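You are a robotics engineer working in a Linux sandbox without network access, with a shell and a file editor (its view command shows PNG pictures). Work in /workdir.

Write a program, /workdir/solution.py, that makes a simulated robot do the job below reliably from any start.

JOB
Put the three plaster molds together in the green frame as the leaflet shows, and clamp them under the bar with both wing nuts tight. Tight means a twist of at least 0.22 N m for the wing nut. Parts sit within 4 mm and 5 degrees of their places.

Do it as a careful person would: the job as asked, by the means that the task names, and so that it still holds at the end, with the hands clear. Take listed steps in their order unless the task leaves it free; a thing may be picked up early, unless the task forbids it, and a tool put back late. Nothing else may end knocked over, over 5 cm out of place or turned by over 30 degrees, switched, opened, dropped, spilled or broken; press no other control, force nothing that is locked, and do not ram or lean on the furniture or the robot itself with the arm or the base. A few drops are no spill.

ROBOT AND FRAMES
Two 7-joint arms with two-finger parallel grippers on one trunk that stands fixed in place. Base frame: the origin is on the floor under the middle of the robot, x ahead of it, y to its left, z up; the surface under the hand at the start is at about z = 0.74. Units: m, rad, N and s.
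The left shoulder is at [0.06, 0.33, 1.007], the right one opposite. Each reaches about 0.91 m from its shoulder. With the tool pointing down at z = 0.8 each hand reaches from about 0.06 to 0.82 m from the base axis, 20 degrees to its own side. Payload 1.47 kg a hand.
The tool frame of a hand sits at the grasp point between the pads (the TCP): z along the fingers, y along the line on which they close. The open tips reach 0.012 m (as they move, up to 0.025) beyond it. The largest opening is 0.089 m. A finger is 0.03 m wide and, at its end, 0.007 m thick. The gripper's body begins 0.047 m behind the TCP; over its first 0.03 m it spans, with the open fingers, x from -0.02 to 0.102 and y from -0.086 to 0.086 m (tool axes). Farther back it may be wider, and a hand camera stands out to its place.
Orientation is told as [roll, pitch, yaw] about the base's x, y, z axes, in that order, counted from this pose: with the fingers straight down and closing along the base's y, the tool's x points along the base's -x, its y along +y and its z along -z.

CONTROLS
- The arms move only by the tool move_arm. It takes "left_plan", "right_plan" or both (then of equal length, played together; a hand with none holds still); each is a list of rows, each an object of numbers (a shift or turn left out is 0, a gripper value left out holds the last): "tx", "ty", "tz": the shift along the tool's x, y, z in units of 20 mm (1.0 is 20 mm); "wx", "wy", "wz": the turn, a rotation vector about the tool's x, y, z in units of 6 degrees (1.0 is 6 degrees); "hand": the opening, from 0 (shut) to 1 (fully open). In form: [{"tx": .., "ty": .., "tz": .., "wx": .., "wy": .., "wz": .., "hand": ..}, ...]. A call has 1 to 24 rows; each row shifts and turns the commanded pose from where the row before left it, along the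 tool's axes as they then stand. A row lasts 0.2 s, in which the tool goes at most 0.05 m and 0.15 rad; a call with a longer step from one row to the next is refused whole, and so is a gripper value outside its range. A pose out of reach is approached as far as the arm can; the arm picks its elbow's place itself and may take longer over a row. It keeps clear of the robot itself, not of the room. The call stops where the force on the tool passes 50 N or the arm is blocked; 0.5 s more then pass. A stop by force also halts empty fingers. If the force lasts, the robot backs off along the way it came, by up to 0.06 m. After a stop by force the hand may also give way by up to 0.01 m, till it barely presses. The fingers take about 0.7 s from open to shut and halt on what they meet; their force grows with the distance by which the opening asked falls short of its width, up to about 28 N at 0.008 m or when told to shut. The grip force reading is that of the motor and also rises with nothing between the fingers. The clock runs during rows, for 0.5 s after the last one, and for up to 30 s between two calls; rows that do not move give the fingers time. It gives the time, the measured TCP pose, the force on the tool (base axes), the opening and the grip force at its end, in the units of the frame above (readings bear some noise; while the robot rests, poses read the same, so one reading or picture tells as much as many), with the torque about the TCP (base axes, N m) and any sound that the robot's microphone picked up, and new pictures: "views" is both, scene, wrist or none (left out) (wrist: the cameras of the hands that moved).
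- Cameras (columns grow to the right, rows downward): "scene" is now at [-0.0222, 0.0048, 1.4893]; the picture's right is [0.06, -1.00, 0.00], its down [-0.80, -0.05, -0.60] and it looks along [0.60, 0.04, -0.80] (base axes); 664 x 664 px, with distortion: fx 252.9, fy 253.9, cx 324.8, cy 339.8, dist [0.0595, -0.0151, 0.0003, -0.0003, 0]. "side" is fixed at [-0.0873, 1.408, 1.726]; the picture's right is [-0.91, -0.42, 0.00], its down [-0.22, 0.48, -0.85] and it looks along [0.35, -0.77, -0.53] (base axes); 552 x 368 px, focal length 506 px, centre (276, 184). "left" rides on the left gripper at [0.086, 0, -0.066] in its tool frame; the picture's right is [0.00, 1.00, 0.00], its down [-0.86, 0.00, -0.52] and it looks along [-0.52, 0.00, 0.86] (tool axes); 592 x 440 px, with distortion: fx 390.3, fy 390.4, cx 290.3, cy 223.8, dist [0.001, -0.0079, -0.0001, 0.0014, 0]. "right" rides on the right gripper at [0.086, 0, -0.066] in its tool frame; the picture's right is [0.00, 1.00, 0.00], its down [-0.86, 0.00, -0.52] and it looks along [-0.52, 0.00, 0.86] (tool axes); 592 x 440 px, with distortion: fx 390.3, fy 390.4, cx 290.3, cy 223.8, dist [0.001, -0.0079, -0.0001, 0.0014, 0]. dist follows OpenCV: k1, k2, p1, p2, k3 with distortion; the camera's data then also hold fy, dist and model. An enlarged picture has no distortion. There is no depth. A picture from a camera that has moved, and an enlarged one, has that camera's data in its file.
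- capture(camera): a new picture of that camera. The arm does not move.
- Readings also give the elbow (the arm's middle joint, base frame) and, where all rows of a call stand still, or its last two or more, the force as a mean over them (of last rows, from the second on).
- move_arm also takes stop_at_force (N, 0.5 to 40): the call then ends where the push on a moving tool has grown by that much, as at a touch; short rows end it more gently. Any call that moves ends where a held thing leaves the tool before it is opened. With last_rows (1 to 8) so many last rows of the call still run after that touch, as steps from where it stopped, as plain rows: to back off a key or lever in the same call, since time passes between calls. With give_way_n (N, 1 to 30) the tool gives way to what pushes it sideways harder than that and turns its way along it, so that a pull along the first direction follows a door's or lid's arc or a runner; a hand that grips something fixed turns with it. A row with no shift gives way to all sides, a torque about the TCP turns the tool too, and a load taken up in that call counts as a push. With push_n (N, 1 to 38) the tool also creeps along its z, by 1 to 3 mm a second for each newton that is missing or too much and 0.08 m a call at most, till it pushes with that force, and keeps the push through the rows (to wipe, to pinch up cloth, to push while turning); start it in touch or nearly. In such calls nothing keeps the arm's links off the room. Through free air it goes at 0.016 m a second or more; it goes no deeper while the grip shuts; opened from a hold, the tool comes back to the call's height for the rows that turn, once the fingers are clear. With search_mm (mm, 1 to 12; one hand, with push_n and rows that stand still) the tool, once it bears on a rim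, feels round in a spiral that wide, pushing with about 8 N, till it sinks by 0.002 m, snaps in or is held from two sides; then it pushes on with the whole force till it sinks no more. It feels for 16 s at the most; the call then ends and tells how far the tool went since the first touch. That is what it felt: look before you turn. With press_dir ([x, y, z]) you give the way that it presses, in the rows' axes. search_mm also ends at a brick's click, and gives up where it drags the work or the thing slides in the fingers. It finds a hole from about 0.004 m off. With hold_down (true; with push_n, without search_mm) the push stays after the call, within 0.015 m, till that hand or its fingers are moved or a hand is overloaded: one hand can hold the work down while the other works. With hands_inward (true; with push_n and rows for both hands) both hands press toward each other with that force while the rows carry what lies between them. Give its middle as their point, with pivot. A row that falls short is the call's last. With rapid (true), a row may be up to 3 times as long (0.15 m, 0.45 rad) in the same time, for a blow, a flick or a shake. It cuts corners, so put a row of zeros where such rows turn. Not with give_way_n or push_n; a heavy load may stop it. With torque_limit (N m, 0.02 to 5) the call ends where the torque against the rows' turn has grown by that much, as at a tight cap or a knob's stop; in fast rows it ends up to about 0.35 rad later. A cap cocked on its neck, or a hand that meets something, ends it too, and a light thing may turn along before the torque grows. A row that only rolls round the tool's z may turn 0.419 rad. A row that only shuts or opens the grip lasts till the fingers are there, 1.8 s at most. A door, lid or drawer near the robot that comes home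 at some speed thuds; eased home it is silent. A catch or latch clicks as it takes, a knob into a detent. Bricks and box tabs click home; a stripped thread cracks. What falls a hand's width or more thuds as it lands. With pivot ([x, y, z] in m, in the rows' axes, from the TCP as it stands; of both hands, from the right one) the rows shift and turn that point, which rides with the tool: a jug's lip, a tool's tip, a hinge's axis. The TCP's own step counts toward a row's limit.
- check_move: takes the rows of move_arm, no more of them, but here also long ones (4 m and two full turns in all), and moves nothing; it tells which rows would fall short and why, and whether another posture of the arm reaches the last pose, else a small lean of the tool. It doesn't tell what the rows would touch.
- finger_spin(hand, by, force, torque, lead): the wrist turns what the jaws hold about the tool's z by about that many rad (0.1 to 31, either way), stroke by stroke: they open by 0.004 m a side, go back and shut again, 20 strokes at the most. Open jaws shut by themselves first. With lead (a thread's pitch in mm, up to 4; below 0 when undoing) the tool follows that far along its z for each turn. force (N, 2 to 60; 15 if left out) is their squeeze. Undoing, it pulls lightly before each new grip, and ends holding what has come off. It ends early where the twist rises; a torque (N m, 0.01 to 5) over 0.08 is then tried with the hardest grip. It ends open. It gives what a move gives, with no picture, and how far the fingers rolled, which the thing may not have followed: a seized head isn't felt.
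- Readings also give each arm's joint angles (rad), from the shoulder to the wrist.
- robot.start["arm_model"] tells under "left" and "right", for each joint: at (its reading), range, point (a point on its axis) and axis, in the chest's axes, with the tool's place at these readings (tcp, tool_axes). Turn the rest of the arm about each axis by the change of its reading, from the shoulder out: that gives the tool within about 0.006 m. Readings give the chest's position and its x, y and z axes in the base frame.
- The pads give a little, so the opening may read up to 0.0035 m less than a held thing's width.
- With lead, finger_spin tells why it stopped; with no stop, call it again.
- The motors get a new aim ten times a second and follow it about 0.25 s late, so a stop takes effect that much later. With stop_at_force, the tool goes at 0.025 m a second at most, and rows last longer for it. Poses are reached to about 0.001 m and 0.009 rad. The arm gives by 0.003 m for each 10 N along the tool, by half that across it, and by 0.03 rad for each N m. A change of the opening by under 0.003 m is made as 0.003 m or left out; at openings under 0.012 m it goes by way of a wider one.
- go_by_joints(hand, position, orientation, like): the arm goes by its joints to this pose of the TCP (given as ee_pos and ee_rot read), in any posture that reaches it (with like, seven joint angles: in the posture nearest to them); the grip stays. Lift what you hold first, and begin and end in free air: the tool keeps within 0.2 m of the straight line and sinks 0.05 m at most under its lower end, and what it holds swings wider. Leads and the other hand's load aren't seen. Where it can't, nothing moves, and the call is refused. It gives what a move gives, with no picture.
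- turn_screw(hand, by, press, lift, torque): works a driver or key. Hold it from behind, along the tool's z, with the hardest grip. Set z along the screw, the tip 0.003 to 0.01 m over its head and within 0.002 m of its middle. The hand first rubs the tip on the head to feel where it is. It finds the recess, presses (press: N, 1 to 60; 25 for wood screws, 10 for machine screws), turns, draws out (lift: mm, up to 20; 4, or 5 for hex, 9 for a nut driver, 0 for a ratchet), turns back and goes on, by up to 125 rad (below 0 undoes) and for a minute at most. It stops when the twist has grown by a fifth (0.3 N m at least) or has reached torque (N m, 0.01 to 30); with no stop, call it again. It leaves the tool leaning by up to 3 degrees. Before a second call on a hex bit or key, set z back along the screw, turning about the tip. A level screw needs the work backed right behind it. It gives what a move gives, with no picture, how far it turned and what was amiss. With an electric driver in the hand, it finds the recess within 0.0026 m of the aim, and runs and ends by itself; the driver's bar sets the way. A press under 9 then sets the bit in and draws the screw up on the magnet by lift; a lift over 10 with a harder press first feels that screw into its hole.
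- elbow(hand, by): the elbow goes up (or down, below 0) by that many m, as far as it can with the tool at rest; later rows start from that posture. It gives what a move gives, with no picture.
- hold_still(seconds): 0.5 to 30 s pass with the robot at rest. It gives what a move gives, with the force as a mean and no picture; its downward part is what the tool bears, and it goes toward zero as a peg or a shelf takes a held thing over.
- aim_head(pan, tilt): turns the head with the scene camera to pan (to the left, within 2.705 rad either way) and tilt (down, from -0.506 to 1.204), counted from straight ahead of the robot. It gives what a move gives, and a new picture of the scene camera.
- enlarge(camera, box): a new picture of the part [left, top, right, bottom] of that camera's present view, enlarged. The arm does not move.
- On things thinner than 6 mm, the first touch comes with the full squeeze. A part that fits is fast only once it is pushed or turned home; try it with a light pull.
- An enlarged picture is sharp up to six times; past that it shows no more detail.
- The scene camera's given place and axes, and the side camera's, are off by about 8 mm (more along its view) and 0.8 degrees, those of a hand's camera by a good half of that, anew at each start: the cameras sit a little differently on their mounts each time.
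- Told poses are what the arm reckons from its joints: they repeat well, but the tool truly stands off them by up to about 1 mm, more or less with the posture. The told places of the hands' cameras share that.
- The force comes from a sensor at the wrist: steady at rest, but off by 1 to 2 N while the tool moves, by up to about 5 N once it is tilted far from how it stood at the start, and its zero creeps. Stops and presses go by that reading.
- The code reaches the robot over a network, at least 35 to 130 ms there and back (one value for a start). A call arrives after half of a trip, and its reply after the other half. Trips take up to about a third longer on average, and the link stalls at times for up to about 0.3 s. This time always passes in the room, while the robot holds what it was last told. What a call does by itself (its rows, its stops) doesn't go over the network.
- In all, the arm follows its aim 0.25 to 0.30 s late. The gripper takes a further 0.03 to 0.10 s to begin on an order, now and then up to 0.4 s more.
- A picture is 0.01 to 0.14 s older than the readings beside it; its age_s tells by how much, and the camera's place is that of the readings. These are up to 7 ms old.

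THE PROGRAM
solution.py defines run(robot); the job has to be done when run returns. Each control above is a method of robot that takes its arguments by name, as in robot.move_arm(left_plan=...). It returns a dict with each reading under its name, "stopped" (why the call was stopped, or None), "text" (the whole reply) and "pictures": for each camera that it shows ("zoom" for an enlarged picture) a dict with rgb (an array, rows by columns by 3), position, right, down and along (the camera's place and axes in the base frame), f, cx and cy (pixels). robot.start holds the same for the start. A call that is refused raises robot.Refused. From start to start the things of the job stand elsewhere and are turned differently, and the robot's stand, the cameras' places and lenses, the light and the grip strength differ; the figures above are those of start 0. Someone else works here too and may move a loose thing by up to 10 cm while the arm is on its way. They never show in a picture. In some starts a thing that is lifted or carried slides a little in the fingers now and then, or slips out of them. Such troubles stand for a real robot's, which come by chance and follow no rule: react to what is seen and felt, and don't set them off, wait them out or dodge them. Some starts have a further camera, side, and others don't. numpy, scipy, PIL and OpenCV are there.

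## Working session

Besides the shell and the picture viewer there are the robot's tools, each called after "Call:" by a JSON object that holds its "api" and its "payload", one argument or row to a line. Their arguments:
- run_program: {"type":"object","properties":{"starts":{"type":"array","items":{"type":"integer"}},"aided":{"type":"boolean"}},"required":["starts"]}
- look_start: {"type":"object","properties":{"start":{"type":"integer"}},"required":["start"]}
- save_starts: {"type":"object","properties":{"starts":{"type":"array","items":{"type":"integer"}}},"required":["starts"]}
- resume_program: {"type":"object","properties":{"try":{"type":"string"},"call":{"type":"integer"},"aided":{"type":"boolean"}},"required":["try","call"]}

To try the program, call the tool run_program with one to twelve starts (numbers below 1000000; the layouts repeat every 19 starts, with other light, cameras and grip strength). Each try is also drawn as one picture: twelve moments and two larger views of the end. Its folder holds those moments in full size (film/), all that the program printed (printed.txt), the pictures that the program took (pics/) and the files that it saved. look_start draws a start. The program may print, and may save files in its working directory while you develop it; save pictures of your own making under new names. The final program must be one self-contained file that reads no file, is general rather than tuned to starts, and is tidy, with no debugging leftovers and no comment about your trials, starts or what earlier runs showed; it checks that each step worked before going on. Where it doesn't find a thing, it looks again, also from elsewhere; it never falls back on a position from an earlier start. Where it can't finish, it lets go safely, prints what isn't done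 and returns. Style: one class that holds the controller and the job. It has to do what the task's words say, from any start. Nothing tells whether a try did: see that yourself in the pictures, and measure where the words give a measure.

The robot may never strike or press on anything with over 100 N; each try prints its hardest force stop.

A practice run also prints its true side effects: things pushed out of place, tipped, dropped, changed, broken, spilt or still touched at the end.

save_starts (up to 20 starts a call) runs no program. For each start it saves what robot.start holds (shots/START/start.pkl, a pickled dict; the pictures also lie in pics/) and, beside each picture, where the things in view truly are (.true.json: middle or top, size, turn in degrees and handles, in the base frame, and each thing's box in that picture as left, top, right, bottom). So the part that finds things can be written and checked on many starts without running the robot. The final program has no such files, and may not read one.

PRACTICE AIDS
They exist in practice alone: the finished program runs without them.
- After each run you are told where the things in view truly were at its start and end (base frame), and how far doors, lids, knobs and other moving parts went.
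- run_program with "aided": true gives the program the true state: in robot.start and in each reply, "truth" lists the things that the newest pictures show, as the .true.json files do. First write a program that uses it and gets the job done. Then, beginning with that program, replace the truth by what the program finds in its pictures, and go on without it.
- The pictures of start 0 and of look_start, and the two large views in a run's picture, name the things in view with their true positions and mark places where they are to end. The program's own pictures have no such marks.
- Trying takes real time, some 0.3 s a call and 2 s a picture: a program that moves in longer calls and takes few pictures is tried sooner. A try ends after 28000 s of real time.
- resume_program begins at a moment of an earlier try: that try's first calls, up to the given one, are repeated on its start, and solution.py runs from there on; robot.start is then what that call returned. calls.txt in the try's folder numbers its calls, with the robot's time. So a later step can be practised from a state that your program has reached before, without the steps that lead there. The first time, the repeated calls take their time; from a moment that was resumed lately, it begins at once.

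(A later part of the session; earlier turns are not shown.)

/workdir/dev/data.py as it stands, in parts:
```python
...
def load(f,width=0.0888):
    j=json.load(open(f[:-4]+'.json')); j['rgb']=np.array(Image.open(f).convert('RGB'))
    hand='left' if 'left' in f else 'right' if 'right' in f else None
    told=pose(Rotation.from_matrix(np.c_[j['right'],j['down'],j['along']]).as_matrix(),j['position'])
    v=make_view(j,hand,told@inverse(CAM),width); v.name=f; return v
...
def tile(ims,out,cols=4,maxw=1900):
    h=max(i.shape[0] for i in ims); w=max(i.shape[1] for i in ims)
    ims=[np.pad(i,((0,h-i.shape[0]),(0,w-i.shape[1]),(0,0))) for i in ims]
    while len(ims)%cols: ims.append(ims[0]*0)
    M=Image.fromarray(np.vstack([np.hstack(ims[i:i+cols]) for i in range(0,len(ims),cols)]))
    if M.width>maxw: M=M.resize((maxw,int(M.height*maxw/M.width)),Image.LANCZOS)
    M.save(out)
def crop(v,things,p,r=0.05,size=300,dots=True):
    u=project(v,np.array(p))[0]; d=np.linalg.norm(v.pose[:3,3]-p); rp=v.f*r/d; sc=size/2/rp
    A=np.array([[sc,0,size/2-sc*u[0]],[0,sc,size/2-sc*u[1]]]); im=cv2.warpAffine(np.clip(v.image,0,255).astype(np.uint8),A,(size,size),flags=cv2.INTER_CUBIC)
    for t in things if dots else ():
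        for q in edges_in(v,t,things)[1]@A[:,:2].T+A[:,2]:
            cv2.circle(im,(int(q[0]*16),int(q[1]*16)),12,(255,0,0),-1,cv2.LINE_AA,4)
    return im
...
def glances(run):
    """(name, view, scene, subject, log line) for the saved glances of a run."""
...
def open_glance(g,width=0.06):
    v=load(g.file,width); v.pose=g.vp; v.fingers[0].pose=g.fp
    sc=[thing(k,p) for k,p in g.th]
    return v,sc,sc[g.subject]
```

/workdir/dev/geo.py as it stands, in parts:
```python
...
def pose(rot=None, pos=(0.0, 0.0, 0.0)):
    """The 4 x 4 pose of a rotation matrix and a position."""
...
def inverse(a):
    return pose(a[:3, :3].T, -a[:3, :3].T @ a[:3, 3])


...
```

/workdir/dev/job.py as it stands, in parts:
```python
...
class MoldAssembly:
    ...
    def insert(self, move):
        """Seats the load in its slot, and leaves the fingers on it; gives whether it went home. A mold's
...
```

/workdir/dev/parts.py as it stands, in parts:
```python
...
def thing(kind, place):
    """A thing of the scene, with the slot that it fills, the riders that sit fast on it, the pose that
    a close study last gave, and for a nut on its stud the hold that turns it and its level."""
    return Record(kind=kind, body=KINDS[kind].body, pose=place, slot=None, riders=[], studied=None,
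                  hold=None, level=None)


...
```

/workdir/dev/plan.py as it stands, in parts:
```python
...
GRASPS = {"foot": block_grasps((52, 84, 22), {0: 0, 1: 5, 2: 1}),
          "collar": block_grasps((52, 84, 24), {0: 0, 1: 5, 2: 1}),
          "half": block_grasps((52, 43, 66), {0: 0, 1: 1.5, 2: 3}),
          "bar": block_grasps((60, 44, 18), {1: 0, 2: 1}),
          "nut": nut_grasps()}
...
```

```bash
cd /workdir/dev; cat > /tmp/n2.py <<'EOF'
import glob,re,collections
import numpy as np
mis=collections.defaultdict(list)
for f in sorted(glob.glob('/workdir/runs/02[89]*/log.txt')+glob.glob('/workdir/runs/03*/log.txt')):
    blocks=open(f).read().split('\nMOVE ')[1:]
    for b in blocks:
        kind=b.split()[0]
        if kind=='nut' or ' final ' not in b.split('\n')[0]: continue
        hs=[float(re.findall(r'-?\d+\.\d*',l)[2]) for l in b.split('\n') if l.startswith('  height')]
        m=[list(map(float,re.findall(r'-?\d+\.\d*',l))) for l in b.split('\n') if l.startswith('  misfit')]
        if m: mis[kind].append(m[0])
        if len(hs)>1 or (hs and abs(hs[0])>1.5) or (m and (m[0][0]>2.2 or m[0][1]>0.5 or m[0][2]>1.5)): print(f.split('/')[-2],kind,hs,m)
for k,v in mis.items(): print(k,len(v),np.percentile(v,[50,95,99],axis=0).round(1).tolist())
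EOF
./py /tmp/n2.py
```

```text
028_start38 bar [10.6, -1.0] [[0.9, 0.0, 0.2]]
028_start39 bar [26.0, 26.0, 25.8, 25.8, -0.4] [[0.9, 0.0, 0.1]]
028_start40 foot [4.4, 4.3, 0.6] [[0.4, 0.0, 0.0]]
028_start45 half [0.5] [[4.5, 0.0, 0.1]]
028_start45 bar [26.0, 26.0, 25.9, 25.8, -0.5] [[1.2, 0.0, 0.0]]
028_start67 collar [5.1, 3.9, -0.8] [[0.8, 0.0, 0.0]]
029_start50 foot [4.4, 2.7, 4.8, 4.8, 0.8] [[1.1, 0.0, 0.2]]
029_start50 bar [25.8, 25.3, 25.3, 24.1, 25.9, 26.0, 26.0, 26.0, 24.0, -0.5] [[1.7, 0.0, 0.0]]
029_start51 foot [4.2, -0.7] [[0.4, 0.0, 0.4]]
029_start51 half [1.9, 0.1] [[1.1, 0.0, 0.2]]
029_start51 bar [26.1, 26.1, 25.9, 25.9, 26.0, 25.9, 25.9, 25.9, 25.9, 25.9, 25.8, 25.5, -0.8] [[1.5, 0.0, 0.3]]
029_start53 foot [4.5, 4.0, -0.6] [[0.3, 0.0, 0.1]]
029_start53 half [4.2, -0.0] [[0.6, 0.0, 0.2]]
029_start53 half [4.7, 4.4, 0.1] [[0.7, 0.0, 0.2]]
029_start54 foot [3.3, 3.6, 3.4, 3.7, -0.1] [[0.8, 0.0, 0.1]]
029_start55 foot [5.5, 1.8] [[0.5, 0.0, 0.9]]
029_start55 bar [25.8, 25.9, 26.0, 26.0, 25.9, 25.9, 25.7, 25.8, 25.7, 25.7, 25.8, 25.8, 25.6, 25.9, 25.7, 25.7] []
029_start55 bar [26.0, 26.0, 26.0, 26.0, 26.1, 26.2, 25.9, 25.9, 25.5, 11.8, 18.0, 13.2, 16.9, 16.1, 26.7, 26.5] []
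029_start56 foot [4.0, 3.9, 0.7] [[0.5, 0.0, 0.0]]
030_start69 foot [4.8, 3.6, 4.7, 3.5, 0.3] [[0.6, 0.0, 0.2]]
030_start70 foot [3.8, 3.8, 3.6, 0.3] [[0.1, 0.0, 0.0]]
030_start72 foot [3.9, 3.4, 3.7, 3.0, -0.4] [[0.3, 0.0, 0.1]]
031_start59 bar [25.3, 6.2, -0.4] [[0.7, 0.0, 0.0]]
032_start62 collar [2.9, 1.0] [[2.0, 2.9, 3.9]]
032_start62 bar [1.8] [[1.0, 2.4, 3.5]]
032_start63 collar [4.7, 3.6, 4.3, 4.1, -0.7] [[0.6, 0.0, 0.3]]
032_start64 foot [4.3, 2.4] [[2.0, 2.5, 3.2]]
032_start64 foot [3.7, 3.7, 1.0] [[1.0, 0.0, 0.1]]
032_start64 half [5.3, 5.2, 5.1, 4.9, 5.0, 4.9, 5.4, 5.2, 5.2, 5.0, 9.7, 9.6, 4.8, 4.9, 5.1, 5.2] []
032_start64 collar [-0.6] [[2.6, 0.0, 0.1]]
032_start65 foot [4.4, 0.3] [[0.3, 0.0, 0.0]]
032_start65 bar [11.8, 11.8, 0.3] [[0.3, 0.0, 0.1]]
032_start66 foot [4.9, 0.1] [[0.3, 0.0, 0.0]]
032_start73 foot [3.9, 4.2, 0.6] [[0.6, 0.0, 0.0]]
032_start73 collar [-0.5] [[2.3, 0.0, 0.4]]
foot 109 [[0.5, 0.0, 0.1], [1.0, 0.0, 0.4], [1.1, 0.0, 0.9]]
half 218 [[0.7, 0.0, 0.2], [1.5, 0.0, 0.5], [1.9, 0.0, 0.7]]
collar 108 [[1.2, 0.0, 0.2], [2.0, 0.0, 0.6], [2.3, 0.0, 0.7]]
bar 36 [[0.7, 0.0, 0.1], [1.5, 0.0, 0.3], [1.6, 1.6, 2.4]]
```

```bash
cd /workdir/dev; for s in 64 75; do awk '/^MOVE/{if(b~/  aside/)print b; b=""} {b=b"\n"$0}' ../runs/032_start$s/log.txt | grep -v "saved\|depths\|^$" | cut -c1-170; done | head -120
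```

```text
MOVE half [475.5, -295.4, 785.0] yaw 52.3 tilt 0.0 right final 0.8 w 0.052  lean 0 0 to [ 0.533 -0.051  0.812] t 324.2
  frame 0.59 0.59 frame [509.5, -50.4, 752.0] yaw -89.9 tilt 0.0
  glance  half [475.2, -295.8, 785.0] yaw 52.3 tilt 0.0 e0.88 c0.99 l0.56 moved [-0.2 -0.4 -0.  -0.   0.   0. ] dz 0.9
  width 0.052 0.052 [-0.   0.4  0.4]
  frame 0.76 0.76 frame [510.1, -50.3, 752.0] yaw -90.0 tilt 0.0
  glance held half [529.8, -51.4, 831.7] yaw -89.8 tilt 0.2 e0.96 c0.74 l0.48 moved [-1.2 -0.4  0.1  0.1  0.1  0. ] dz 1.1
  poised [ 0.2 -0.   0.2  0.2  0.1 -0.2]
  stop stopped in row 7 (right hand): force [-0.3 -0.1  0.4] [ 0.02 -0.04  0.01]
  height [ 0.4  0.5  5.3 -0.1 -0.1 -0.1]
  stop stopped in row 7 (right hand): force [-1.  -0.2  1.8] [-0.05 -0.01  0.01]
  height [ 0.1  0.2  5.2 -0.  -0.  -0.2]
  frame 0.8 0.8 frame [510.2, -50.4, 752.0] yaw -90.0 tilt 0.0
  glance held half [531.5, -51.3, 823.1] yaw -89.8 tilt 0.2 e0.97 c0.69 l0.48 moved [ 0.3  0.1  0.   0.  -0.1  0. ] dz 0.7
  poised [ 0.1 -0.1  0.3  0.   0.2  0.3]
  stop stopped in row 7 (right hand): force [-0.7  0.   0.9] [ 0.   -0.06 -0.01]
  height [ 0.4 -0.4  5.1  0.   0.2 -0.2]
  stop stopped in row 7 (right hand): force [-0.5 -0.3  0.8] [ 0.   -0.05  0.  ]
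  height [ 0.4 -0.3  4.9  0.1 -0.5  0.1]
  frame 0.83 0.83 frame [510.1, -50.4, 752.0] yaw -90.0 tilt 0.0
  glance held half [530.8, -51.3, 823.9] yaw -90.1 tilt 0.4 e0.96 c0.68 l0.48 moved [-0.2 -0.2  0.   0.   0.1 -0. ] dz 0.6
  poised [-0.5  0.1  0.1 -0.   0.4  0.1]
  stop stopped in row 7 (right hand): force [-0.1  0.   0.6] [-0.01 -0.01  0.  ]
  height [ 0.7  0.4  5.   0.  -0.1  0.1]
  stop stopped in row 7 (right hand): force [-1.  -0.3  0.8] [ 0.01 -0.03  0.01]
  height [-0.3  0.5  4.9  0.  -0.4  0.1]
  frame 0.82 0.82 frame [510.3, -50.2, 752.0] yaw -90.0 tilt 0.0
  glance held half [530.9, -51.4, 823.5] yaw -90.1 tilt 0.7 e0.96 c0.68 l0.48 moved [ 0.3  0.2  0.  -0.  -0.  -0.1] dz 0.7
  poised [-0.1 -0.1 -0.  -0.   0.2 -0.1]
  stop stopped in row 5 (right hand): force [0.  0.1 0.2] [ 0.05 -0.06  0.01]
  height [ 0.4  0.1  5.4  0.   0.2 -0. ]
  stop stopped in row 7 (right hand): force [-1.2 -0.4  0.6] [ 0.05 -0.02  0.01]
  height [ 0.2  0.2  5.2  0.  -0.2 -0.1]
  frame 0.81 0.81 frame [510.2, -50.2, 752.0] yaw -90.0 tilt 0.0
  glance held half [533.2, -50.9, 823.6] yaw -90.2 tilt 0.2 e0.96 c0.70 l0.48 moved [ 0.  -0.  -0.   0.1 -0.   0. ] dz 0.5
  poised [ 0.2 -0.3 -0.2 -0.   0.2 -0.1]
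  stop stopped in row 7 (right hand): force [-0.3  0.   0.2] [-0.02 -0.04  0.02]
  height [ 0.6  0.6  5.2  0.1 -0.1 -0.2]
  stop stopped in row 7 (right hand): force [-0.9 -0.2  0.7] [-0.03 -0.01  0.  ]
  height [-0.1 -0.2  5.   0.1 -0.1 -0.2]
  frame 0.78 0.78 frame [510.3, -50.3, 752.0] yaw -90.0 tilt 0.0
  glance held half [531.3, -52.6, 823.2] yaw -89.7 tilt 0.1 e0.96 c0.69 l0.48 moved [-0.3 -0.2  0.  -0.  -0.   0. ] dz 0.8
  poised [ 0.2  0.3  0.6  0.  -0.1  0.4]
  stop stopped in row 4 (right hand): force [-0.2 -0.3  0.7] [ 0.05 -0.03  0.  ]
  height [ 0.6  0.5  9.7  0.   0.  -0. ]
  stop stopped in row 6 (right hand): force [0.  0.2 0.4] [ 0.02 -0.05  0.01]
  height [ 0.4  0.3  9.6  0.2 -0.1 -0.1]
  frame 0.78 0.78 frame [510.2, -50.0, 752.0] yaw -90.0 tilt 0.0
  glance held half [531.7, -49.6, 826.3] yaw -90.2 tilt 0.5 e0.96 c0.67 l0.48 moved [ 0.2  0.4  0.   0.  -0.   0. ] dz 0.6
  poised [-0.4 -0.4  0.1 -0.3  0.4 -0.1]
  stop stopped in row 7 (right hand): force [ 0.  -0.1  0.3] [ 0.03 -0.03  0.01]
  height [ 0.3  0.2  4.8 -0.1 -0.3 -0.1]
  stop stopped in row 7 (right hand): force [ 0.  -0.2  0.1] [ 0.04 -0.02  0.01]
  height [ 0.3  0.4  4.9 -0.   0.2  0.5]
  frame 0.78 0.78 frame [510.3, -50.1, 752.0] yaw -90.0 tilt 0.0
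  glance held half [527.8, -51.2, 823.1] yaw -90.2 tilt 0.2 e0.96 c0.69 l0.48 moved [-0.  -0.3  0.  -0.   0.  -0.1] dz 0.8
  poised [-0.  -0.5 -0.4 -0.1  0.1 -0.2]
  stop stopped in row 7 (right hand): force [-0.8  0.1  0.7] [ 0.01 -0.02  0.03]
  height [ 0.1 -0.4  5.1 -0.1 -0.3 -0.1]
  stop stopped in row 7 (right hand): force [-0.6  0.1  0.6] [ 0.02 -0.03  0.02]
  height [ 0.4 -0.2  5.2  0.  -0.1 -0.2]
  aside [ 0.535 -0.295  0.785]
  frame 1.0 1.0 frame [510.3, -50.1, 752.0] yaw -90.0 tilt 0.0
  glance held half [534.2, -296.6, 808.6] yaw -180.0 tilt 0.2 e0.83 c0.41 l0.48 moved [-0.1 -0.9  0.  -0.  -0.1 -0. ] dz 0.7
  stop stopped in row 11 (right hand): force [ 0.  -0.1  0.1] [ 0.   -0.04  0.01]
  down at [ 0.  -1.5  0.2]
  frame 0.61 0.61 frame [510.1, -50.6, 752.0] yaw -90.0 tilt 0.0
  glance  half [535.2, -296.8, 785.0] yaw -180.0 tilt 0.0 e0.88 c0.75 l0.58 moved [ 0.2 -1.8  0.  -0.  -0.   0. ] dz 0.5
LOOK FOR [ 0.533 -0.051  0.812] [] t 415.4
  frame 0.57 0.57 frame [510.4, -50.4, 752.0] yaw -90.0 tilt 0.0
  revise bar [389.5, -50.5, 760.7] yaw -89.9 tilt 0.5 R0.97/0.63/2.76
  revise foot [514.9, -51.1, 775.6] yaw -90.2 tilt 3.7 R0.83/0.98/2.35
  revise half [535.8, -296.6, 785.7] yaw -179.4 tilt 0.3 R0.83/0.77/0.61
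  revise half [449.4, 190.7, 784.5] yaw -89.9 tilt 0.4 R0.87/0.82/0.45
  revise half [531.2, -138.1, 812.4] yaw -90.2 tilt 0.1 R0.78/0.90/1.86
  revise half [532.0, 36.8, 812.7] yaw -90.0 tilt 0.2 R0.78/0.93/1.84
  revise nut [326.7, -97.5, 759.1] yaw 3.6 tilt 119.0 R0.64/0.85/0.47
  revise nut [335.3, -172.1, 758.9] yaw 115.3 tilt 119.0 R0.69/0.90/0.39
MOVE nut [525.5, 197.5, 764.0] yaw -50.8 tilt 0.0 left final 0.3 w 0.0033  lean 0 0 to [0.509 0.1   0.902] t 886.3
  frame 0.71 0.71 frame [509.5, -49.5, 752.0] yaw -89.9 tilt 0.0
  glance  nut [525.5, 197.5, 764.0] yaw -50.9 tilt 0.0 e0.81 c0.80 l0.26 moved [ 0.  -0.  -0.  -0.  -0.  -0.1] dz 0.2
  width 0.004 0.0033 [ 0.4  0.1 -0. ]
  frame 0.54 0.54 frame [508.8, -49.5, 752.0] yaw -90.0 tilt 0.0
  glance held nut [508.5, 101.6, 914.0] yaw 62.8 tilt 11.8 e0.68 c0.31 l0.12 moved [-0.4  1.   0.  10.7 -5.7  0.1] dz -1.6
  aside [0.51  0.19  0.766]
  frame 0.63 0.63 frame [509.4, -49.5, 752.0] yaw -90.1 tilt 0.0
  glance held nut [509.2, 190.5, 790.8] yaw 62.9 tilt 12.0 e0.75 c0.19 l0.11 moved [-0.2  0.   0.  -0.1 -0.  -0. ] dz -1.4
  stop stopped in row 12 (left hand): force [ 0.   0.4 -0.4] [-0.09 -0.02 -0.01]
  down at [ 0.2 -0.1 -1.7]
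  frame 0.67 0.67 frame [509.9, -49.7, 752.0] yaw -90.0 tilt 0.0
  glance  nut [510.8, 190.7, 764.0] yaw 62.2 tilt 0.0 e0.79 c0.80 l0.25 moved [  0.8   0.7  -1.7 -10.3   5.8  -0.6] dz -0.1
LOOK FOR [0.509 0.1   0.902] [] t 923.2
  frame 0.55 0.71 frame [508.5, -49.4, 752.0] yaw -89.9 tilt 0.0
  revise bar [508.9, -49.8, 874.1] yaw -90.0 tilt 0.1 R0.93/0.66/1.92
  revise nut [510.9, 191.0, 763.7] yaw 63.0 tilt 0.0 R0.67/0.73/0.50
MOVE nut [394.0, 130.6, 764.0] yaw 116.7 tilt 0.0 right final 0.7 w 0.0033  lean 0 0 to [ 0.558 -0.149  0.902] t 962.8
  elbow right 0.006 0.001 [ 21.  30.  39. 100. -22.  58. 131.] [ 41.  25.  15. 101.  -8.  56. 122.] [ 0.22 -0.23  1.24] [0.0006 0.1621] 1.3 None
  glance  nut [394.0, 128.6, 764.0] yaw 116.7 tilt 0.0 e0.77 c0.82 l0.24 moved [ 0.  -1.9 -0.   0.  -0.  -0. ] dz -0.1
  width 0.0039 0.0033 [-0.2  0.4 -0.7]
  off 2.0 0.58
  off 2.2 0.32
  frame 0.58 0.77 frame [559.2, -2.1, 752.0] yaw -90.1 tilt 0.0
  glance held nut [557.6, -158.3, 912.8] yaw -71.0 tilt 3.8 e0.69 c0.45 l0.09 moved [ 0.9 -9.1  0.  -3.7 -1.4 -0.7] dz 4.1
  aside [ 0.56  -0.24   0.765]
  frame 0.47 0.55 frame [559.8, -0.4, 752.0] yaw -90.1 tilt 0.0
  glance held nut [566.8, -246.2, 789.4] yaw 148.9 tilt 2.0 e0.82 c0.24 l0.05 moved [ 6.9 -5.7  0.  -0.9 -1.7 -0.1] dz -4.2
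  anew 0.1 [ 0.56  -0.24   0.765] 2
  frame 0.56 0.56 frame [560.0, -0.3, 752.0] yaw -90.1 tilt 0.0
  glance held nut [559.4, -240.7, 789.0] yaw 148.9 tilt 3.6 e0.84 c0.29 l0.05 moved [-0.3 -0.1  0.  -0.  -0.   0. ] dz 0.0
  stop stopped in row 11 (right hand): force [0.2 0.5 0.7] [-0.06 -0.02  0.  ]
  down at [-1.  -0.5 -0.5]
  frame 0.55 0.55 frame [559.6, -0.4, 752.0] yaw -90.1 tilt 0.0
  glance  nut [558.2, -240.7, 764.0] yaw 149.5 tilt 0.0 e0.78 c0.82 l0.25 moved [-1.8 -0.7 -0.6 -1.8 -3.4  0.5] dz -0.2
LOOK FOR [ 0.558 -0.149  0.902] [] t 1021.2
  frame 0.53 0.53 frame [559.6, -1.0, 752.0] yaw -90.1 tilt 0.0
  frame 0.2 0.2 frame [560.4, -118.1, 752.0] yaw -90.8 tilt 0.0
  revise nut [558.6, -240.8, 763.7] yaw 149.5 tilt 0.0 R0.61/0.75/0.54
MOVE nut [558.6, -240.8, 764.0] yaw 149.5 tilt 0.0 right final 0.3 w 0.0033  lean 0 0 to [ 0.559 -0.15   0.902] t 1039.2
  frame 0.55 0.55 frame [559.6, -0.5, 752.0] yaw -90.1 tilt 0.0
  glance  nut [558.4, -240.6, 764.0] yaw 149.6 tilt 0.0 e0.78 c0.83 l0.24 moved [-0.2  0.1 -0.   0.  -0.   0.1] dz -0.4
  width 0.0039 0.0033 [-0.2 -0.5  0.2]
```

```bash
cd /workdir/dev; for s in 75; do awk '/^MOVE/{if(b~/  aside/)print b; b=""} {b=b"\n"$0}' ../runs/032_start$s/log.txt | grep -v "depths\|^$\|frame \|revise" | cut -c1-170; done | tail -48; grep -h -B3 -A3 "^  depths" ../runs/032_start{63,65,73,76,66}/log.txt | awk '/MOVE/{m=$0} {print}' > /dev/null; for s in 63 65 66 73 76; do awk '/^MOVE/{if(b!="" && b~/depths/ && b!~/glance held/ && b!~/left the tool/)print b; b=""} /^MOVE/,0{b=b"\n"$0}' ../runs/032_start$s/log.txt | grep -v "^$\|frame \|revise" | cut -c1-170; done
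```

```text
  aside [ 0.56  -0.24   0.765]
  glance held nut [566.8, -246.2, 789.4] yaw 148.9 tilt 2.0 e0.82 c0.24 l0.05 moved [ 6.9 -5.7  0.  -0.9 -1.7 -0.1] dz -4.2
  saved g068
  anew 0.1 [ 0.56  -0.24   0.765] 2
  glance held nut [559.4, -240.7, 789.0] yaw 148.9 tilt 3.6 e0.84 c0.29 l0.05 moved [-0.3 -0.1  0.  -0.  -0.   0. ] dz 0.0
  saved g069
  stop stopped in row 11 (right hand): force [0.2 0.5 0.7] [-0.06 -0.02  0.  ]
  down at [-1.  -0.5 -0.5]
  glance  nut [558.2, -240.7, 764.0] yaw 149.5 tilt 0.0 e0.78 c0.82 l0.25 moved [-1.8 -0.7 -0.6 -1.8 -3.4  0.5] dz -0.2
  saved g070
LOOK FOR [ 0.558 -0.149  0.902] [] t 1021.2
MOVE nut [558.6, -240.8, 764.0] yaw 149.5 tilt 0.0 right final 0.3 w 0.0033  lean 0 0 to [ 0.559 -0.15   0.902] t 1039.2
  glance  nut [558.4, -240.6, 764.0] yaw 149.6 tilt 0.0 e0.78 c0.83 l0.24 moved [-0.2  0.1 -0.   0.  -0.   0.1] dz -0.4
  saved g071
  width 0.0039 0.0033 [-0.2 -0.5  0.2]
  glance held nut [559.8, -158.6, 913.6] yaw -70.9 tilt 3.0 e0.72 c0.46 l0.08 moved [ 0.8 -8.   0.  -2.7 -1.  -0.7] dz 3.3
  saved g072
  glance held nut [560.3, -155.0, 913.3] yaw -70.5 tilt 14.8 e0.80 c0.35 l0.08 moved [  1.1  -3.6   0.  -13.9  -5.   -0.4] dz 1.8
  saved g073
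  aside [ 0.56  -0.24   0.766]
  glance held nut [570.8, -247.4, 791.6] yaw 149.4 tilt 0.3 e0.85 c0.25 l0.05 moved [ 10.6  -7.9   0.   -7.3 -12.8  -0.2] dz -6.3
  saved g074
  anew 0.6 [ 0.56  -0.24   0.766] 15
  glance held nut [558.6, -239.8, 791.0] yaw 149.7 tilt 15.5 e0.82 c0.25 l0.05 moved [-0.9  0.3  0.   0.3  0.7  0.1] dz 0.7
  saved g075
  stop stopped in row 11 (right hand): force [0.6 0.7 0.4] [-0.11  0.04  0.04]
  down at [-0.8  0.2 -0.1]
  glance  nut [555.3, -239.3, 764.0] yaw 149.6 tilt 0.0 e0.78 c0.73 l0.25 moved [ -4.7   0.7  -2.   -7.4 -12.9   0.1] dz 0.3
  saved g076
LOOK FOR [ 0.559 -0.15   0.902] [] t 1089.8
MOVE nut [555.6, -239.4, 764.0] yaw 148.8 tilt 0.0 right final 0.3 w 0.0033  lean 0 0 to [ 0.559 -0.151  0.902] t 1108.1
  glance  nut [555.5, -239.5, 764.0] yaw 149.2 tilt 0.0 e0.80 c0.82 l0.23 moved [-0.  -0.1 -0.   0.  -0.   0.3] dz -0.3
  saved g077
  width 0.0039 0.0033 [0.  0.3 0.7]
  elbow right 0.036 0.003 [-43.  37.  78. 103. -39.  72. -64.] [-23.  18.  48. 105. -15.  63. -79.] [ 0.23 -0.42  1.23] [0.0004 0.1146] 1.4 None
  glance held nut [559.2, -156.1, 914.4] yaw -70.9 tilt 16.7 e0.83 c0.37 l0.09 moved [ -0.1  -6.    0.  -15.8  -5.8  -0.7] dz 1.3
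  saved g078
  aside [ 0.56  -0.24   0.766]
  glance held nut [564.0, -244.6, 791.3] yaw 149.1 tilt 1.7 e0.84 c0.30 l0.04 moved [  4.5  -4.5   0.   -7.5 -13.   -0.1] dz -2.9
  saved g079
  anew 0.6 [ 0.56  -0.24   0.766] 15
  glance held nut [560.1, -240.0, 791.2] yaw 148.9 tilt 19.4 e0.77 c0.20 l0.05 moved [-0.  -0.1  0.   1.4  2.6  0.1] dz 0.0
  saved g080
  stop stopped in row 12 (right hand): force [0.7 0.9 0.6] [-0.11  0.08  0.03]
  down at [ 0.7 -0.2 -0.1]
  glance  nut [556.7, -238.6, 764.0] yaw 149.9 tilt 0.0 e0.78 c0.74 l0.24 moved [ -3.3   1.4  -2.2  -8.2 -14.5   0.8] dz 0.4
  saved g081
LOOK FOR [ 0.559 -0.151  0.902] [] t 1156.1
MOVE foot [627.2, 395.0, 760.9] yaw -123.0 tilt 11.9 left final 3.1 w 0.052  lean 8 15 to [0.511 0.138 0.773] t 155.2
  glance  foot [627.2, 394.1, 760.8] yaw -122.9 tilt 11.7 e0.93 c0.99 l0.79 moved [ 0.  -0.9 -0.1 -0.1 -0.2  0.1] dz -0.2
  saved g004
  depths [-7.0, -6.9, -7.0]
  width 0.0 0.052 [ 0.2  0.5 -0.2]
  glance  foot [643.6, 407.9, 762.0] yaw -120.1 tilt 15.1 e0.43 c0.59 l0.79 moved [16.4 13.9  1.2  7.4  1.7  2.4] dz -0.4
  saved g005
MOVE foot [680.0, 434.6, 758.1] yaw -178.8 tilt 16.8 left final 8.0 w 0.052  lean 34 30 to [0.558 0.013 0.773] t 189.1
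  glance  foot [680.2, 434.6, 757.9] yaw -178.7 tilt 14.8 e0.92 c1.00 l0.73 moved [ 0.1 -0.1 -0.2  0.8 -2.  -0. ] dz 1.1
  saved g008
  depths [-5.6, -6.2, -6.7]
  stop stopped in row 3 (left hand): force [0.  0.3 2. ] [-0.09 -0.02  0.06]
  glance  foot [691.1, 434.2, 758.4] yaw -179.8 tilt 16.5 e0.34 c0.16 l0.82 moved [10.9 -0.4  0.5 -0.2  1.6 -1.1] dz 0.3
  saved g009
LOOK FOR [0.68  0.435 0.758] [] t 206.4
  forget foot [682.9, 433.5, 758.2] yaw 179.9 tilt 15.3 R0.73/0.99/4.08
  found foot [729.3, 382.9, 751.0] yaw 1.1 tilt 0.0 R0.76/0.99/2.68
MOVE nut [277.4, 65.7, 751.6] yaw 129.2 tilt 85.3 right park 8.9 w 0.038 rough lean 0 0 to [0.355 0.    0.762] t 891.2
  glance  nut [278.7, 64.1, 751.6] yaw 128.5 tilt 85.3 e0.78 c0.78 l0.25 moved [ 1.3 -1.5  0.   0.   0.  -0.7] dz 0.4
  saved g057
  depths [6.8, 6.8, 6.8]
  glance  nut [278.4, 64.3, 750.6] yaw 127.8 tilt 84.1 e0.69 c0.84 l0.25 moved [-0.3  0.2 -1.   1.1 -0.7 -0.2] dz 0.4
  saved g058
  elbow left 0.007 0.001 [-21. -20.  60. 155.  28.  40. 135.] [  1. -14.  36. 156.  14.  36. 145.] [0.   0.26 1.29] [0.0001 0.    ] 1.3 None
STUDY 2 nut [278.4, 64.3, 750.6] yaw 127.8 tilt 84.1 -> nut [277.1, 65.5, 751.4] yaw 128.6 tilt 85.4 0.8 t 937.3
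  glance study nut [277.1, 65.5, 751.4] yaw 128.6 tilt 85.4 e0 c0 l0
  saved g059
  glance study nut [277.1, 65.5, 751.4] yaw 128.6 tilt 85.4 e0 c0 l0
  saved g060
MOVE foot [448.2, 336.5, 763.0] yaw 90.1 tilt 0.0 left final 3.0 w 0.052  lean 0 0 to [0.509 0.09  0.773] t 154.7
  glance  foot [448.0, 335.9, 763.0] yaw 90.1 tilt 0.0 e0.96 c1.00 l0.78 moved [-0.2 -0.6  0.  -0.   0.   0. ] dz 0.0
  saved g004
  depths [-7.0, -7.0, -7.0]
  stop stopped in row 2 (left hand): force [0.2 0.1 0.8] [ 0.01  0.07 -0.01]
  glance  foot [430.8, 331.7, 767.6] yaw 93.1 tilt 5.5 e0.07 c0.00 l0.76 moved [-17.3  -4.3   4.6   2.1   5.1   3.1] dz -0.0
  saved g005
LOOK FOR [0.448 0.336 0.763] [] t 171.6
  forget foot [443.0, 336.2, 763.0] yaw 89.9 tilt 0.0 R0.79/1.00/3.22
  found foot [520.5, 285.8, 763.0] yaw 86.6 tilt 0.0 R0.81/0.98/2.67
MOVE half [560.0, -168.1, 785.0] yaw -30.8 tilt 0.0 right final 3.5 w 0.052  lean 15 15 to [ 0.589 -0.038  0.812] t 380.0
  glance  half [560.0, -167.4, 785.0] yaw -30.7 tilt 0.0 e0.92 c0.89 l0.50 moved [-0.   0.7 -0.   0.   0.   0.1] dz 1.1
  saved g024
  depths [-2.6, -2.6, -2.6]
  off 2.0 0.51
  width 0.0 0.052 [ 0.3 -0.6 -2.1]
  glance  half [562.3, -156.8, 786.9] yaw -27.3 tilt 4.1 e0.09 c0.01 l0.50 moved [ 2.3 10.6  1.9  2.3 -3.4  3.5] dz 1.6
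  saved g025
LOOK FOR [ 0.56  -0.167  0.785] [] t 401.3
  forget half [561.7, -172.5, 785.0] yaw -32.0 tilt 0.0 R0.76/0.89/2.89
  found half [483.0, -188.9, 785.0] yaw -14.2 tilt 0.0 R0.81/0.91/1.77
```

```bash
cd /workdir/dev; awk '/^MOVE nut/{n++} n>=1' ../runs/032_start75/log.txt | awk '/t 1156.1/{f=1} f' | grep -v "depths\|revise" | head -22 | cut -c1-170; cat b3.py; ./py b3.py /workdir/runs/032_start75 0.05 67 69 72 73 78 80 83 84
```

```text
LOOK FOR [ 0.559 -0.151  0.902] [] t 1156.1
  frame 0.59 0.59 frame [559.7, -0.9, 752.0] yaw -90.1 tilt 0.0
MOVE nut [557.0, -238.6, 764.0] yaw 149.8 tilt 0.0 right final 1.8 w 0.0033  lean 0 0 to [ 0.559 -0.151  0.902] t 1175.0
  frame 0.56 0.56 frame [559.6, -0.5, 752.0] yaw -90.1 tilt 0.0
  glance  nut [556.9, -238.4, 764.0] yaw 149.7 tilt 0.0 e0.77 c0.83 l0.25 moved [-0.1  0.2 -0.  -0.  -0.  -0.1] dz -0.2
  saved g082
  width 0.0039 0.0033 [ 0.6 -0.2 -0.7]
  elbow right 0.037 0.003 [-43.  38.  79. 103. -39.  73. -63.] [-24.  19.  50. 105. -16.  63. -79.] [ 0.23 -0.42  1.23] [0.0004 0.1146] 1.4 None
  frame 0.7 0.7 frame [559.0, -1.1, 752.0] yaw -90.1 tilt 0.0
  glance held nut [556.7, -150.0, 913.8] yaw -71.1 tilt 0.6 e0.74 c0.29 l0.10 moved [-2.7  0.7  0.  -0.6 -0.3 -0.5] dz -1.4
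  saved g083
  poised [-0.1  0.5  0.2  0.1  0.   0.2]
  stop stopped in row 8 (right hand): force [0.  0.1 0.4] [0.   0.05 0.01]
  height [-0.2 -0.6  0.   0.1  0.   0.2]
  pull -0.6 [0.  0.1 0. ]
  pull 1.3 [-0.1  0.1  0. ]
  pull 2.9 [-0.1  0.1  0. ]
  pull 4.5 [-0.1  0.1  0. ]
  off 3.9 0.72
  regrip 0.0039 [2.3 1.2 0.3] [ 0.03 -0.05 -0.03] [ 0.5602 -0.1512  0.9284] 0.9283
  regrip 0.0039 [-0.3  0.2  0.4] [ 0.   -0.01 -0.05] [ 0.5591 -0.1519  0.9274] 0.9276
  regrip 0.0039 [ 0.7 -0.2  0.4] [ 0.    0.02 -0.01] [ 0.5591 -0.1518  0.927 ] 0.9269
from data import *
run=sys.argv[1]; G=glances(run); ims=[]
r=float(sys.argv[2])
for n in sys.argv[3:]:
    v,sc,it=open_glance(G['g%03d'%int(n)])
    ims.append(np.vstack([crop(v,sc,it.pose[:3,3],r,310,False),crop(v,sc,it.pose[:3,3],r,310)]))
tile(ims,'/tmp/m2.png',6)
```

View /tmp/m2.png

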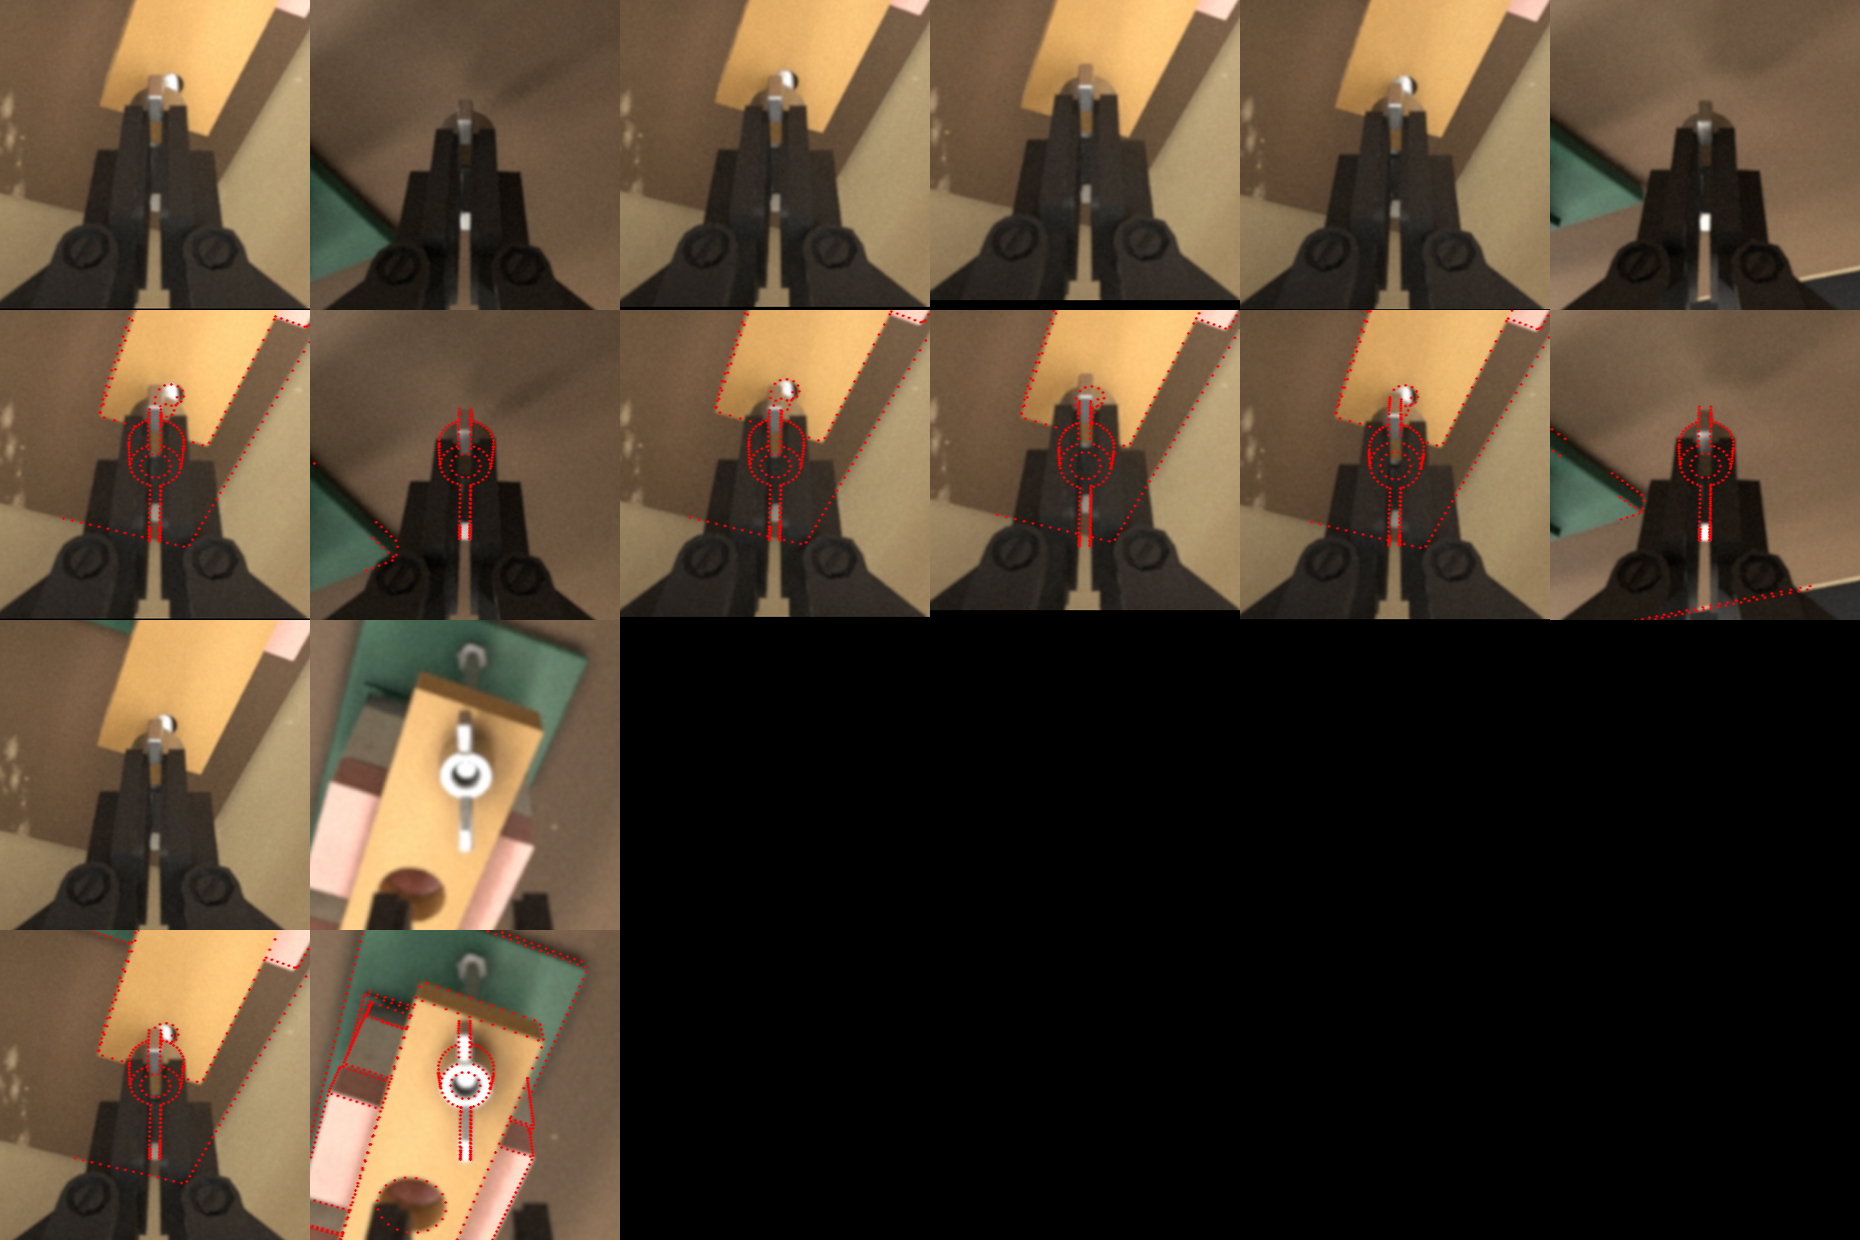

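```bash
cd /workdir/dev; cat data.py | sed -n 30,67p; cat dbg.py; cat > /tmp/h1.py <<'EOF'
import sys,glob,re,pickle
sys.path.insert(0,'/workdir/dev')
from data import *
from plan import *
import vis
rows=[]
for run in sorted(glob.glob('/workdir/runs/02[89]*')+glob.glob('/workdir/runs/03*')):
    for b in open(run+'/log.txt').read().split('\nMOVE ')[1:]:
        L=b.split('\n')
        if not (L[0].startswith('nut') and ' final ' in L[0]): continue
        for i,l in enumerate(L):
            if l.startswith('  aside'): break
            if l.startswith('  glance held'):
                g=next(x for x in L[i:] if x.startswith('  saved')).split()[1]
                rows.append((run,g,l,'aside' in b))
pickle.dump(rows,open('/tmp/heldnuts.pkl','wb'))
print(len(rows))
for run,g,l,a in rows:
    m=list(map(float,re.findall(r'-?\d+\.\d*',l.split('moved')[1])))
    if np.hypot(m[0],m[1])>3 or np.hypot(m[3],m[4])>3: print(run[-11:],g,l[16:].split(']',1)[1],a)
EOF
./py /tmp/h1.py
```

```text
            cv2.circle(im,(int(u[0]*16),int(u[1]*16)),10,col,-1,cv2.LINE_AA,4)
    return im
def tile(ims,out,cols=4,maxw=1900):
    h=max(i.shape[0] for i in ims); w=max(i.shape[1] for i in ims)
    ims=[np.pad(i,((0,h-i.shape[0]),(0,w-i.shape[1]),(0,0))) for i in ims]
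    while len(ims)%cols: ims.append(ims[0]*0)
    M=Image.fromarray(np.vstack([np.hstack(ims[i:i+cols]) for i in range(0,len(ims),cols)]))
    if M.width>maxw: M=M.resize((maxw,int(M.height*maxw/M.width)),Image.LANCZOS)
    M.save(out)
def crop(v,things,p,r=0.05,size=300,dots=True):
    u=project(v,np.array(p))[0]; d=np.linalg.norm(v.pose[:3,3]-p); rp=v.f*r/d; sc=size/2/rp
    A=np.array([[sc,0,size/2-sc*u[0]],[0,sc,size/2-sc*u[1]]]); im=cv2.warpAffine(np.clip(v.image,0,255).astype(np.uint8),A,(size,size),flags=cv2.INTER_CUBIC)
    for t in things if dots else ():
        for q in edges_in(v,t,things)[1]@A[:,:2].T+A[:,2]:
            cv2.circle(im,(int(q[0]*16),int(q[1]*16)),12,(255,0,0),-1,cv2.LINE_AA,4)
    return im
def show(t): return f"{t.kind:6} {t.pose[:3,3]*1000} yaw {np.degrees(np.arctan2(t.pose[1,0],t.pose[0,0])):.1f} up {t.pose[2,:3]} tilt {np.degrees(np.arccos(np.clip(t.pose[2,2],-1,1))):.1f}"
import builtins
builtins.LOG=lambda *a: None
builtins.SAVE=lambda *a: None
builtins.show=show
import re
def glances(run):
    """(name, view, scene, subject, log line) for the saved glances of a run."""
    pics=[(f[:-5]+'.png',json.load(open(f))) for f in glob.glob(run+'/pics/*.json') if re.search(r'_(left|right)\.json',f)]
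    pics.sort(key=lambda p:int(p[0].split('/')[-1].split('_')[0]))
    L=open(run+'/log.txt').read().split('\n'); out={}; k=0
    for i,l in enumerate(L):
        if l.startswith('  saved'):
            n=l.split()[1]; told,vp,fp,th=pickle.load(open(f'{run}/{n}.pkl','rb'))
            while np.linalg.norm(np.array(pics[k][1]['position'])-told[:3,3])>1e-4: k+=1
            line=[x for x in L[max(0,i-4):i] if x.startswith('  glance')][-1]; p=np.array(eval(re.search(r'\[.*?\]',line).group()))/1000
            out[n]=Record(file=pics[k][0],vp=vp,fp=fp,th=th,subject=int(np.argmin([np.linalg.norm(q[:3,3]-p) for _,q in th])),line=line); k+=1
    return out
def open_glance(g,width=0.06):
    v=load(g.file,width); v.pose=g.vp; v.fingers[0].pose=g.fp
    sc=[thing(k,p) for k,p in g.th]
    return v,sc,sc[g.subject]
_log = open("log.txt", "w")
_n = [0]
def LOG(*a): print(*a, file=_log, flush=True)
def show(t, rated=True):
    r = getattr(t, "rating", None) if rated else None
    return "%s %s yaw %.1f tilt %.1f" % (t.kind, (t.pose[:3, 3] * 1000).round(1).tolist(), heading(t.pose), np.degrees(np.arccos(np.clip(t.pose[2, 2], -1, 1)))) + (" R%.2f/%.2f/%.2f" % (r.edges, r.colour, r.length) if r else "")
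def SAVE(view, scene):
    import pickle
    _n[0] += 1
    im = np.clip(view.image, 0, 255).astype(np.uint8).copy()
    for t in scene:
        for u in edges_in(view, t, scene)[1]:
            cv2.circle(im, (int(u[0] * 16), int(u[1] * 16)), 12, (255, 0, 0), -1, cv2.LINE_AA, 4)
    cv2.imwrite("g%03d.jpg" % _n[0], im[..., ::-1], [1, 88])
    pickle.dump((view.told, view.pose, view.fingers[0].pose, [(t.kind, t.pose) for t in scene]), open("g%03d.pkl" % _n[0], "wb"))
    LOG("  saved g%03d" % _n[0])
def STATE(m):
    LOG("END t", m.reply["t"])
    LOG("STATE", repr(({h: x.round(6).tolist() for h, x in m.mounts.items()}, [(t.kind, t.pose.round(6).tolist()) for t in m.scene])))
np.set_printoptions(suppress=True, linewidth=200)
85
028_start39 g054  yaw -117.2 tilt 3.2 e0.83 c0.42 l0.08 moved [-0.6  0.3  0.  -2.9  1.5  0. ] dz -0.1 False
028_start40 g073  yaw 72.6 tilt 0.7 e0.84 c0.45 l0.11 moved [ 1.7  2.7  0.  -0.8  0.3  0.1] dz -1.2 False
028_start40 g074  yaw 72.3 tilt 1.4 e0.84 c0.41 l0.10 moved [-0.6 -3.1  0.  -0.9  0.4 -0.2] dz 1.9 False
028_start45 g060  yaw -117.7 tilt 1.7 e0.86 c0.46 l0.11 moved [-0.1  3.6  0.  -1.8  0.8 -0.6] dz -1.7 False
029_start55 g087  yaw -112.1 tilt 1.4 e0.95 c0.55 l0.07 moved [-3.  -7.8  0.  -1.2  0.6 -0.5] dz 3.4 True
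030_start69 g073  yaw -42.8 tilt 11.5 e0.78 c0.24 l0.11 moved [ 2.  -0.2  0.   7.9  8.7 -0.2] dz 0.9 True
030_start69 g078  yaw -43.2 tilt 13.0 e0.79 c0.22 l0.11 moved [ 2.2 -0.2  0.   8.6  9.4 -0.3] dz 0.8 True
031_start59 g067  yaw 72.2 tilt 2.2 e0.90 c0.44 l0.11 moved [ 0.5  4.   0.  -2.1  0.7 -0.1] dz -1.5 True
031_start59 g068  yaw 72.2 tilt 0.2 e0.89 c0.43 l0.07 moved [ -5.4 -16.4   0.    0.1  -0.1  -0. ] dz 7.8 True
031_start61 g066  yaw 114.1 tilt 3.4 e0.91 c0.23 l0.05 moved [-0.6  0.3  0.  -3.2 -1.4  0. ] dz -2.2 False
032_start64 g067  yaw 62.8 tilt 11.8 e0.68 c0.31 l0.12 moved [-0.4  1.   0.  10.7 -5.7  0.1] dz -1.6 True
032_start75 g067  yaw -71.0 tilt 3.8 e0.69 c0.45 l0.09 moved [ 0.9 -9.1  0.  -3.7 -1.4 -0.7] dz 4.1 True
032_start75 g072  yaw -70.9 tilt 3.0 e0.72 c0.46 l0.08 moved [ 0.8 -8.   0.  -2.7 -1.  -0.7] dz 3.3 True
032_start75 g073  yaw -70.5 tilt 14.8 e0.80 c0.35 l0.08 moved [  1.1  -3.6   0.  -13.9  -5.   -0.4] dz 1.8 True
032_start75 g078  yaw -70.9 tilt 16.7 e0.83 c0.37 l0.09 moved [ -0.1  -6.    0.  -15.8  -5.8  -0.7] dz 1.3 True
```

```bash
cd /workdir/dev; cat > /tmp/h2.py <<'EOF'
import sys,glob,re,pickle
sys.path.insert(0,'/workdir/dev')
from data import *
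from plan import *
rows=pickle.load(open('/tmp/heldnuts.pkl','rb'))
cache={}; out=[]
for run,g,l,a in rows:
    if run not in cache: cache={run:glances(run)}
    v,sc,it=open_glance(cache[run][g],0.004)
    out.append((run,g,l,a,v,[(t.kind,t.pose) for t in sc],sc.index(it) if False else [t is it for t in sc].index(True)))
pickle.dump(out,open('/tmp/heldviews.pkl','wb'))
ims=[]
for run,g,l,a,v,th,k in out:
    m=list(map(float,re.findall(r'-?\d+\.\d*',l.split('moved')[1])))
    if np.hypot(m[0],m[1])>3 or np.hypot(m[3],m[4])>3:
        nut=thing('nut',v.fingers[0].pose@inverse(GRASPS['nut'][0].tool))
        A=crop(v,[nut],nut.pose[:3,3],0.032,230,False); B=crop(v,[nut],nut.pose[:3,3],0.032,230)
        A=(255*(A/255.)**0.7).astype(np.uint8)
        cv2.putText(A,run[-2:]+g,(3,15),0,0.5,(0,255,0),1)
        ims.append(np.vstack([A,B]))
tile(ims,'/tmp/m2.png',8)
EOF
./py /tmp/h2.py
```

```text
(no output)
```

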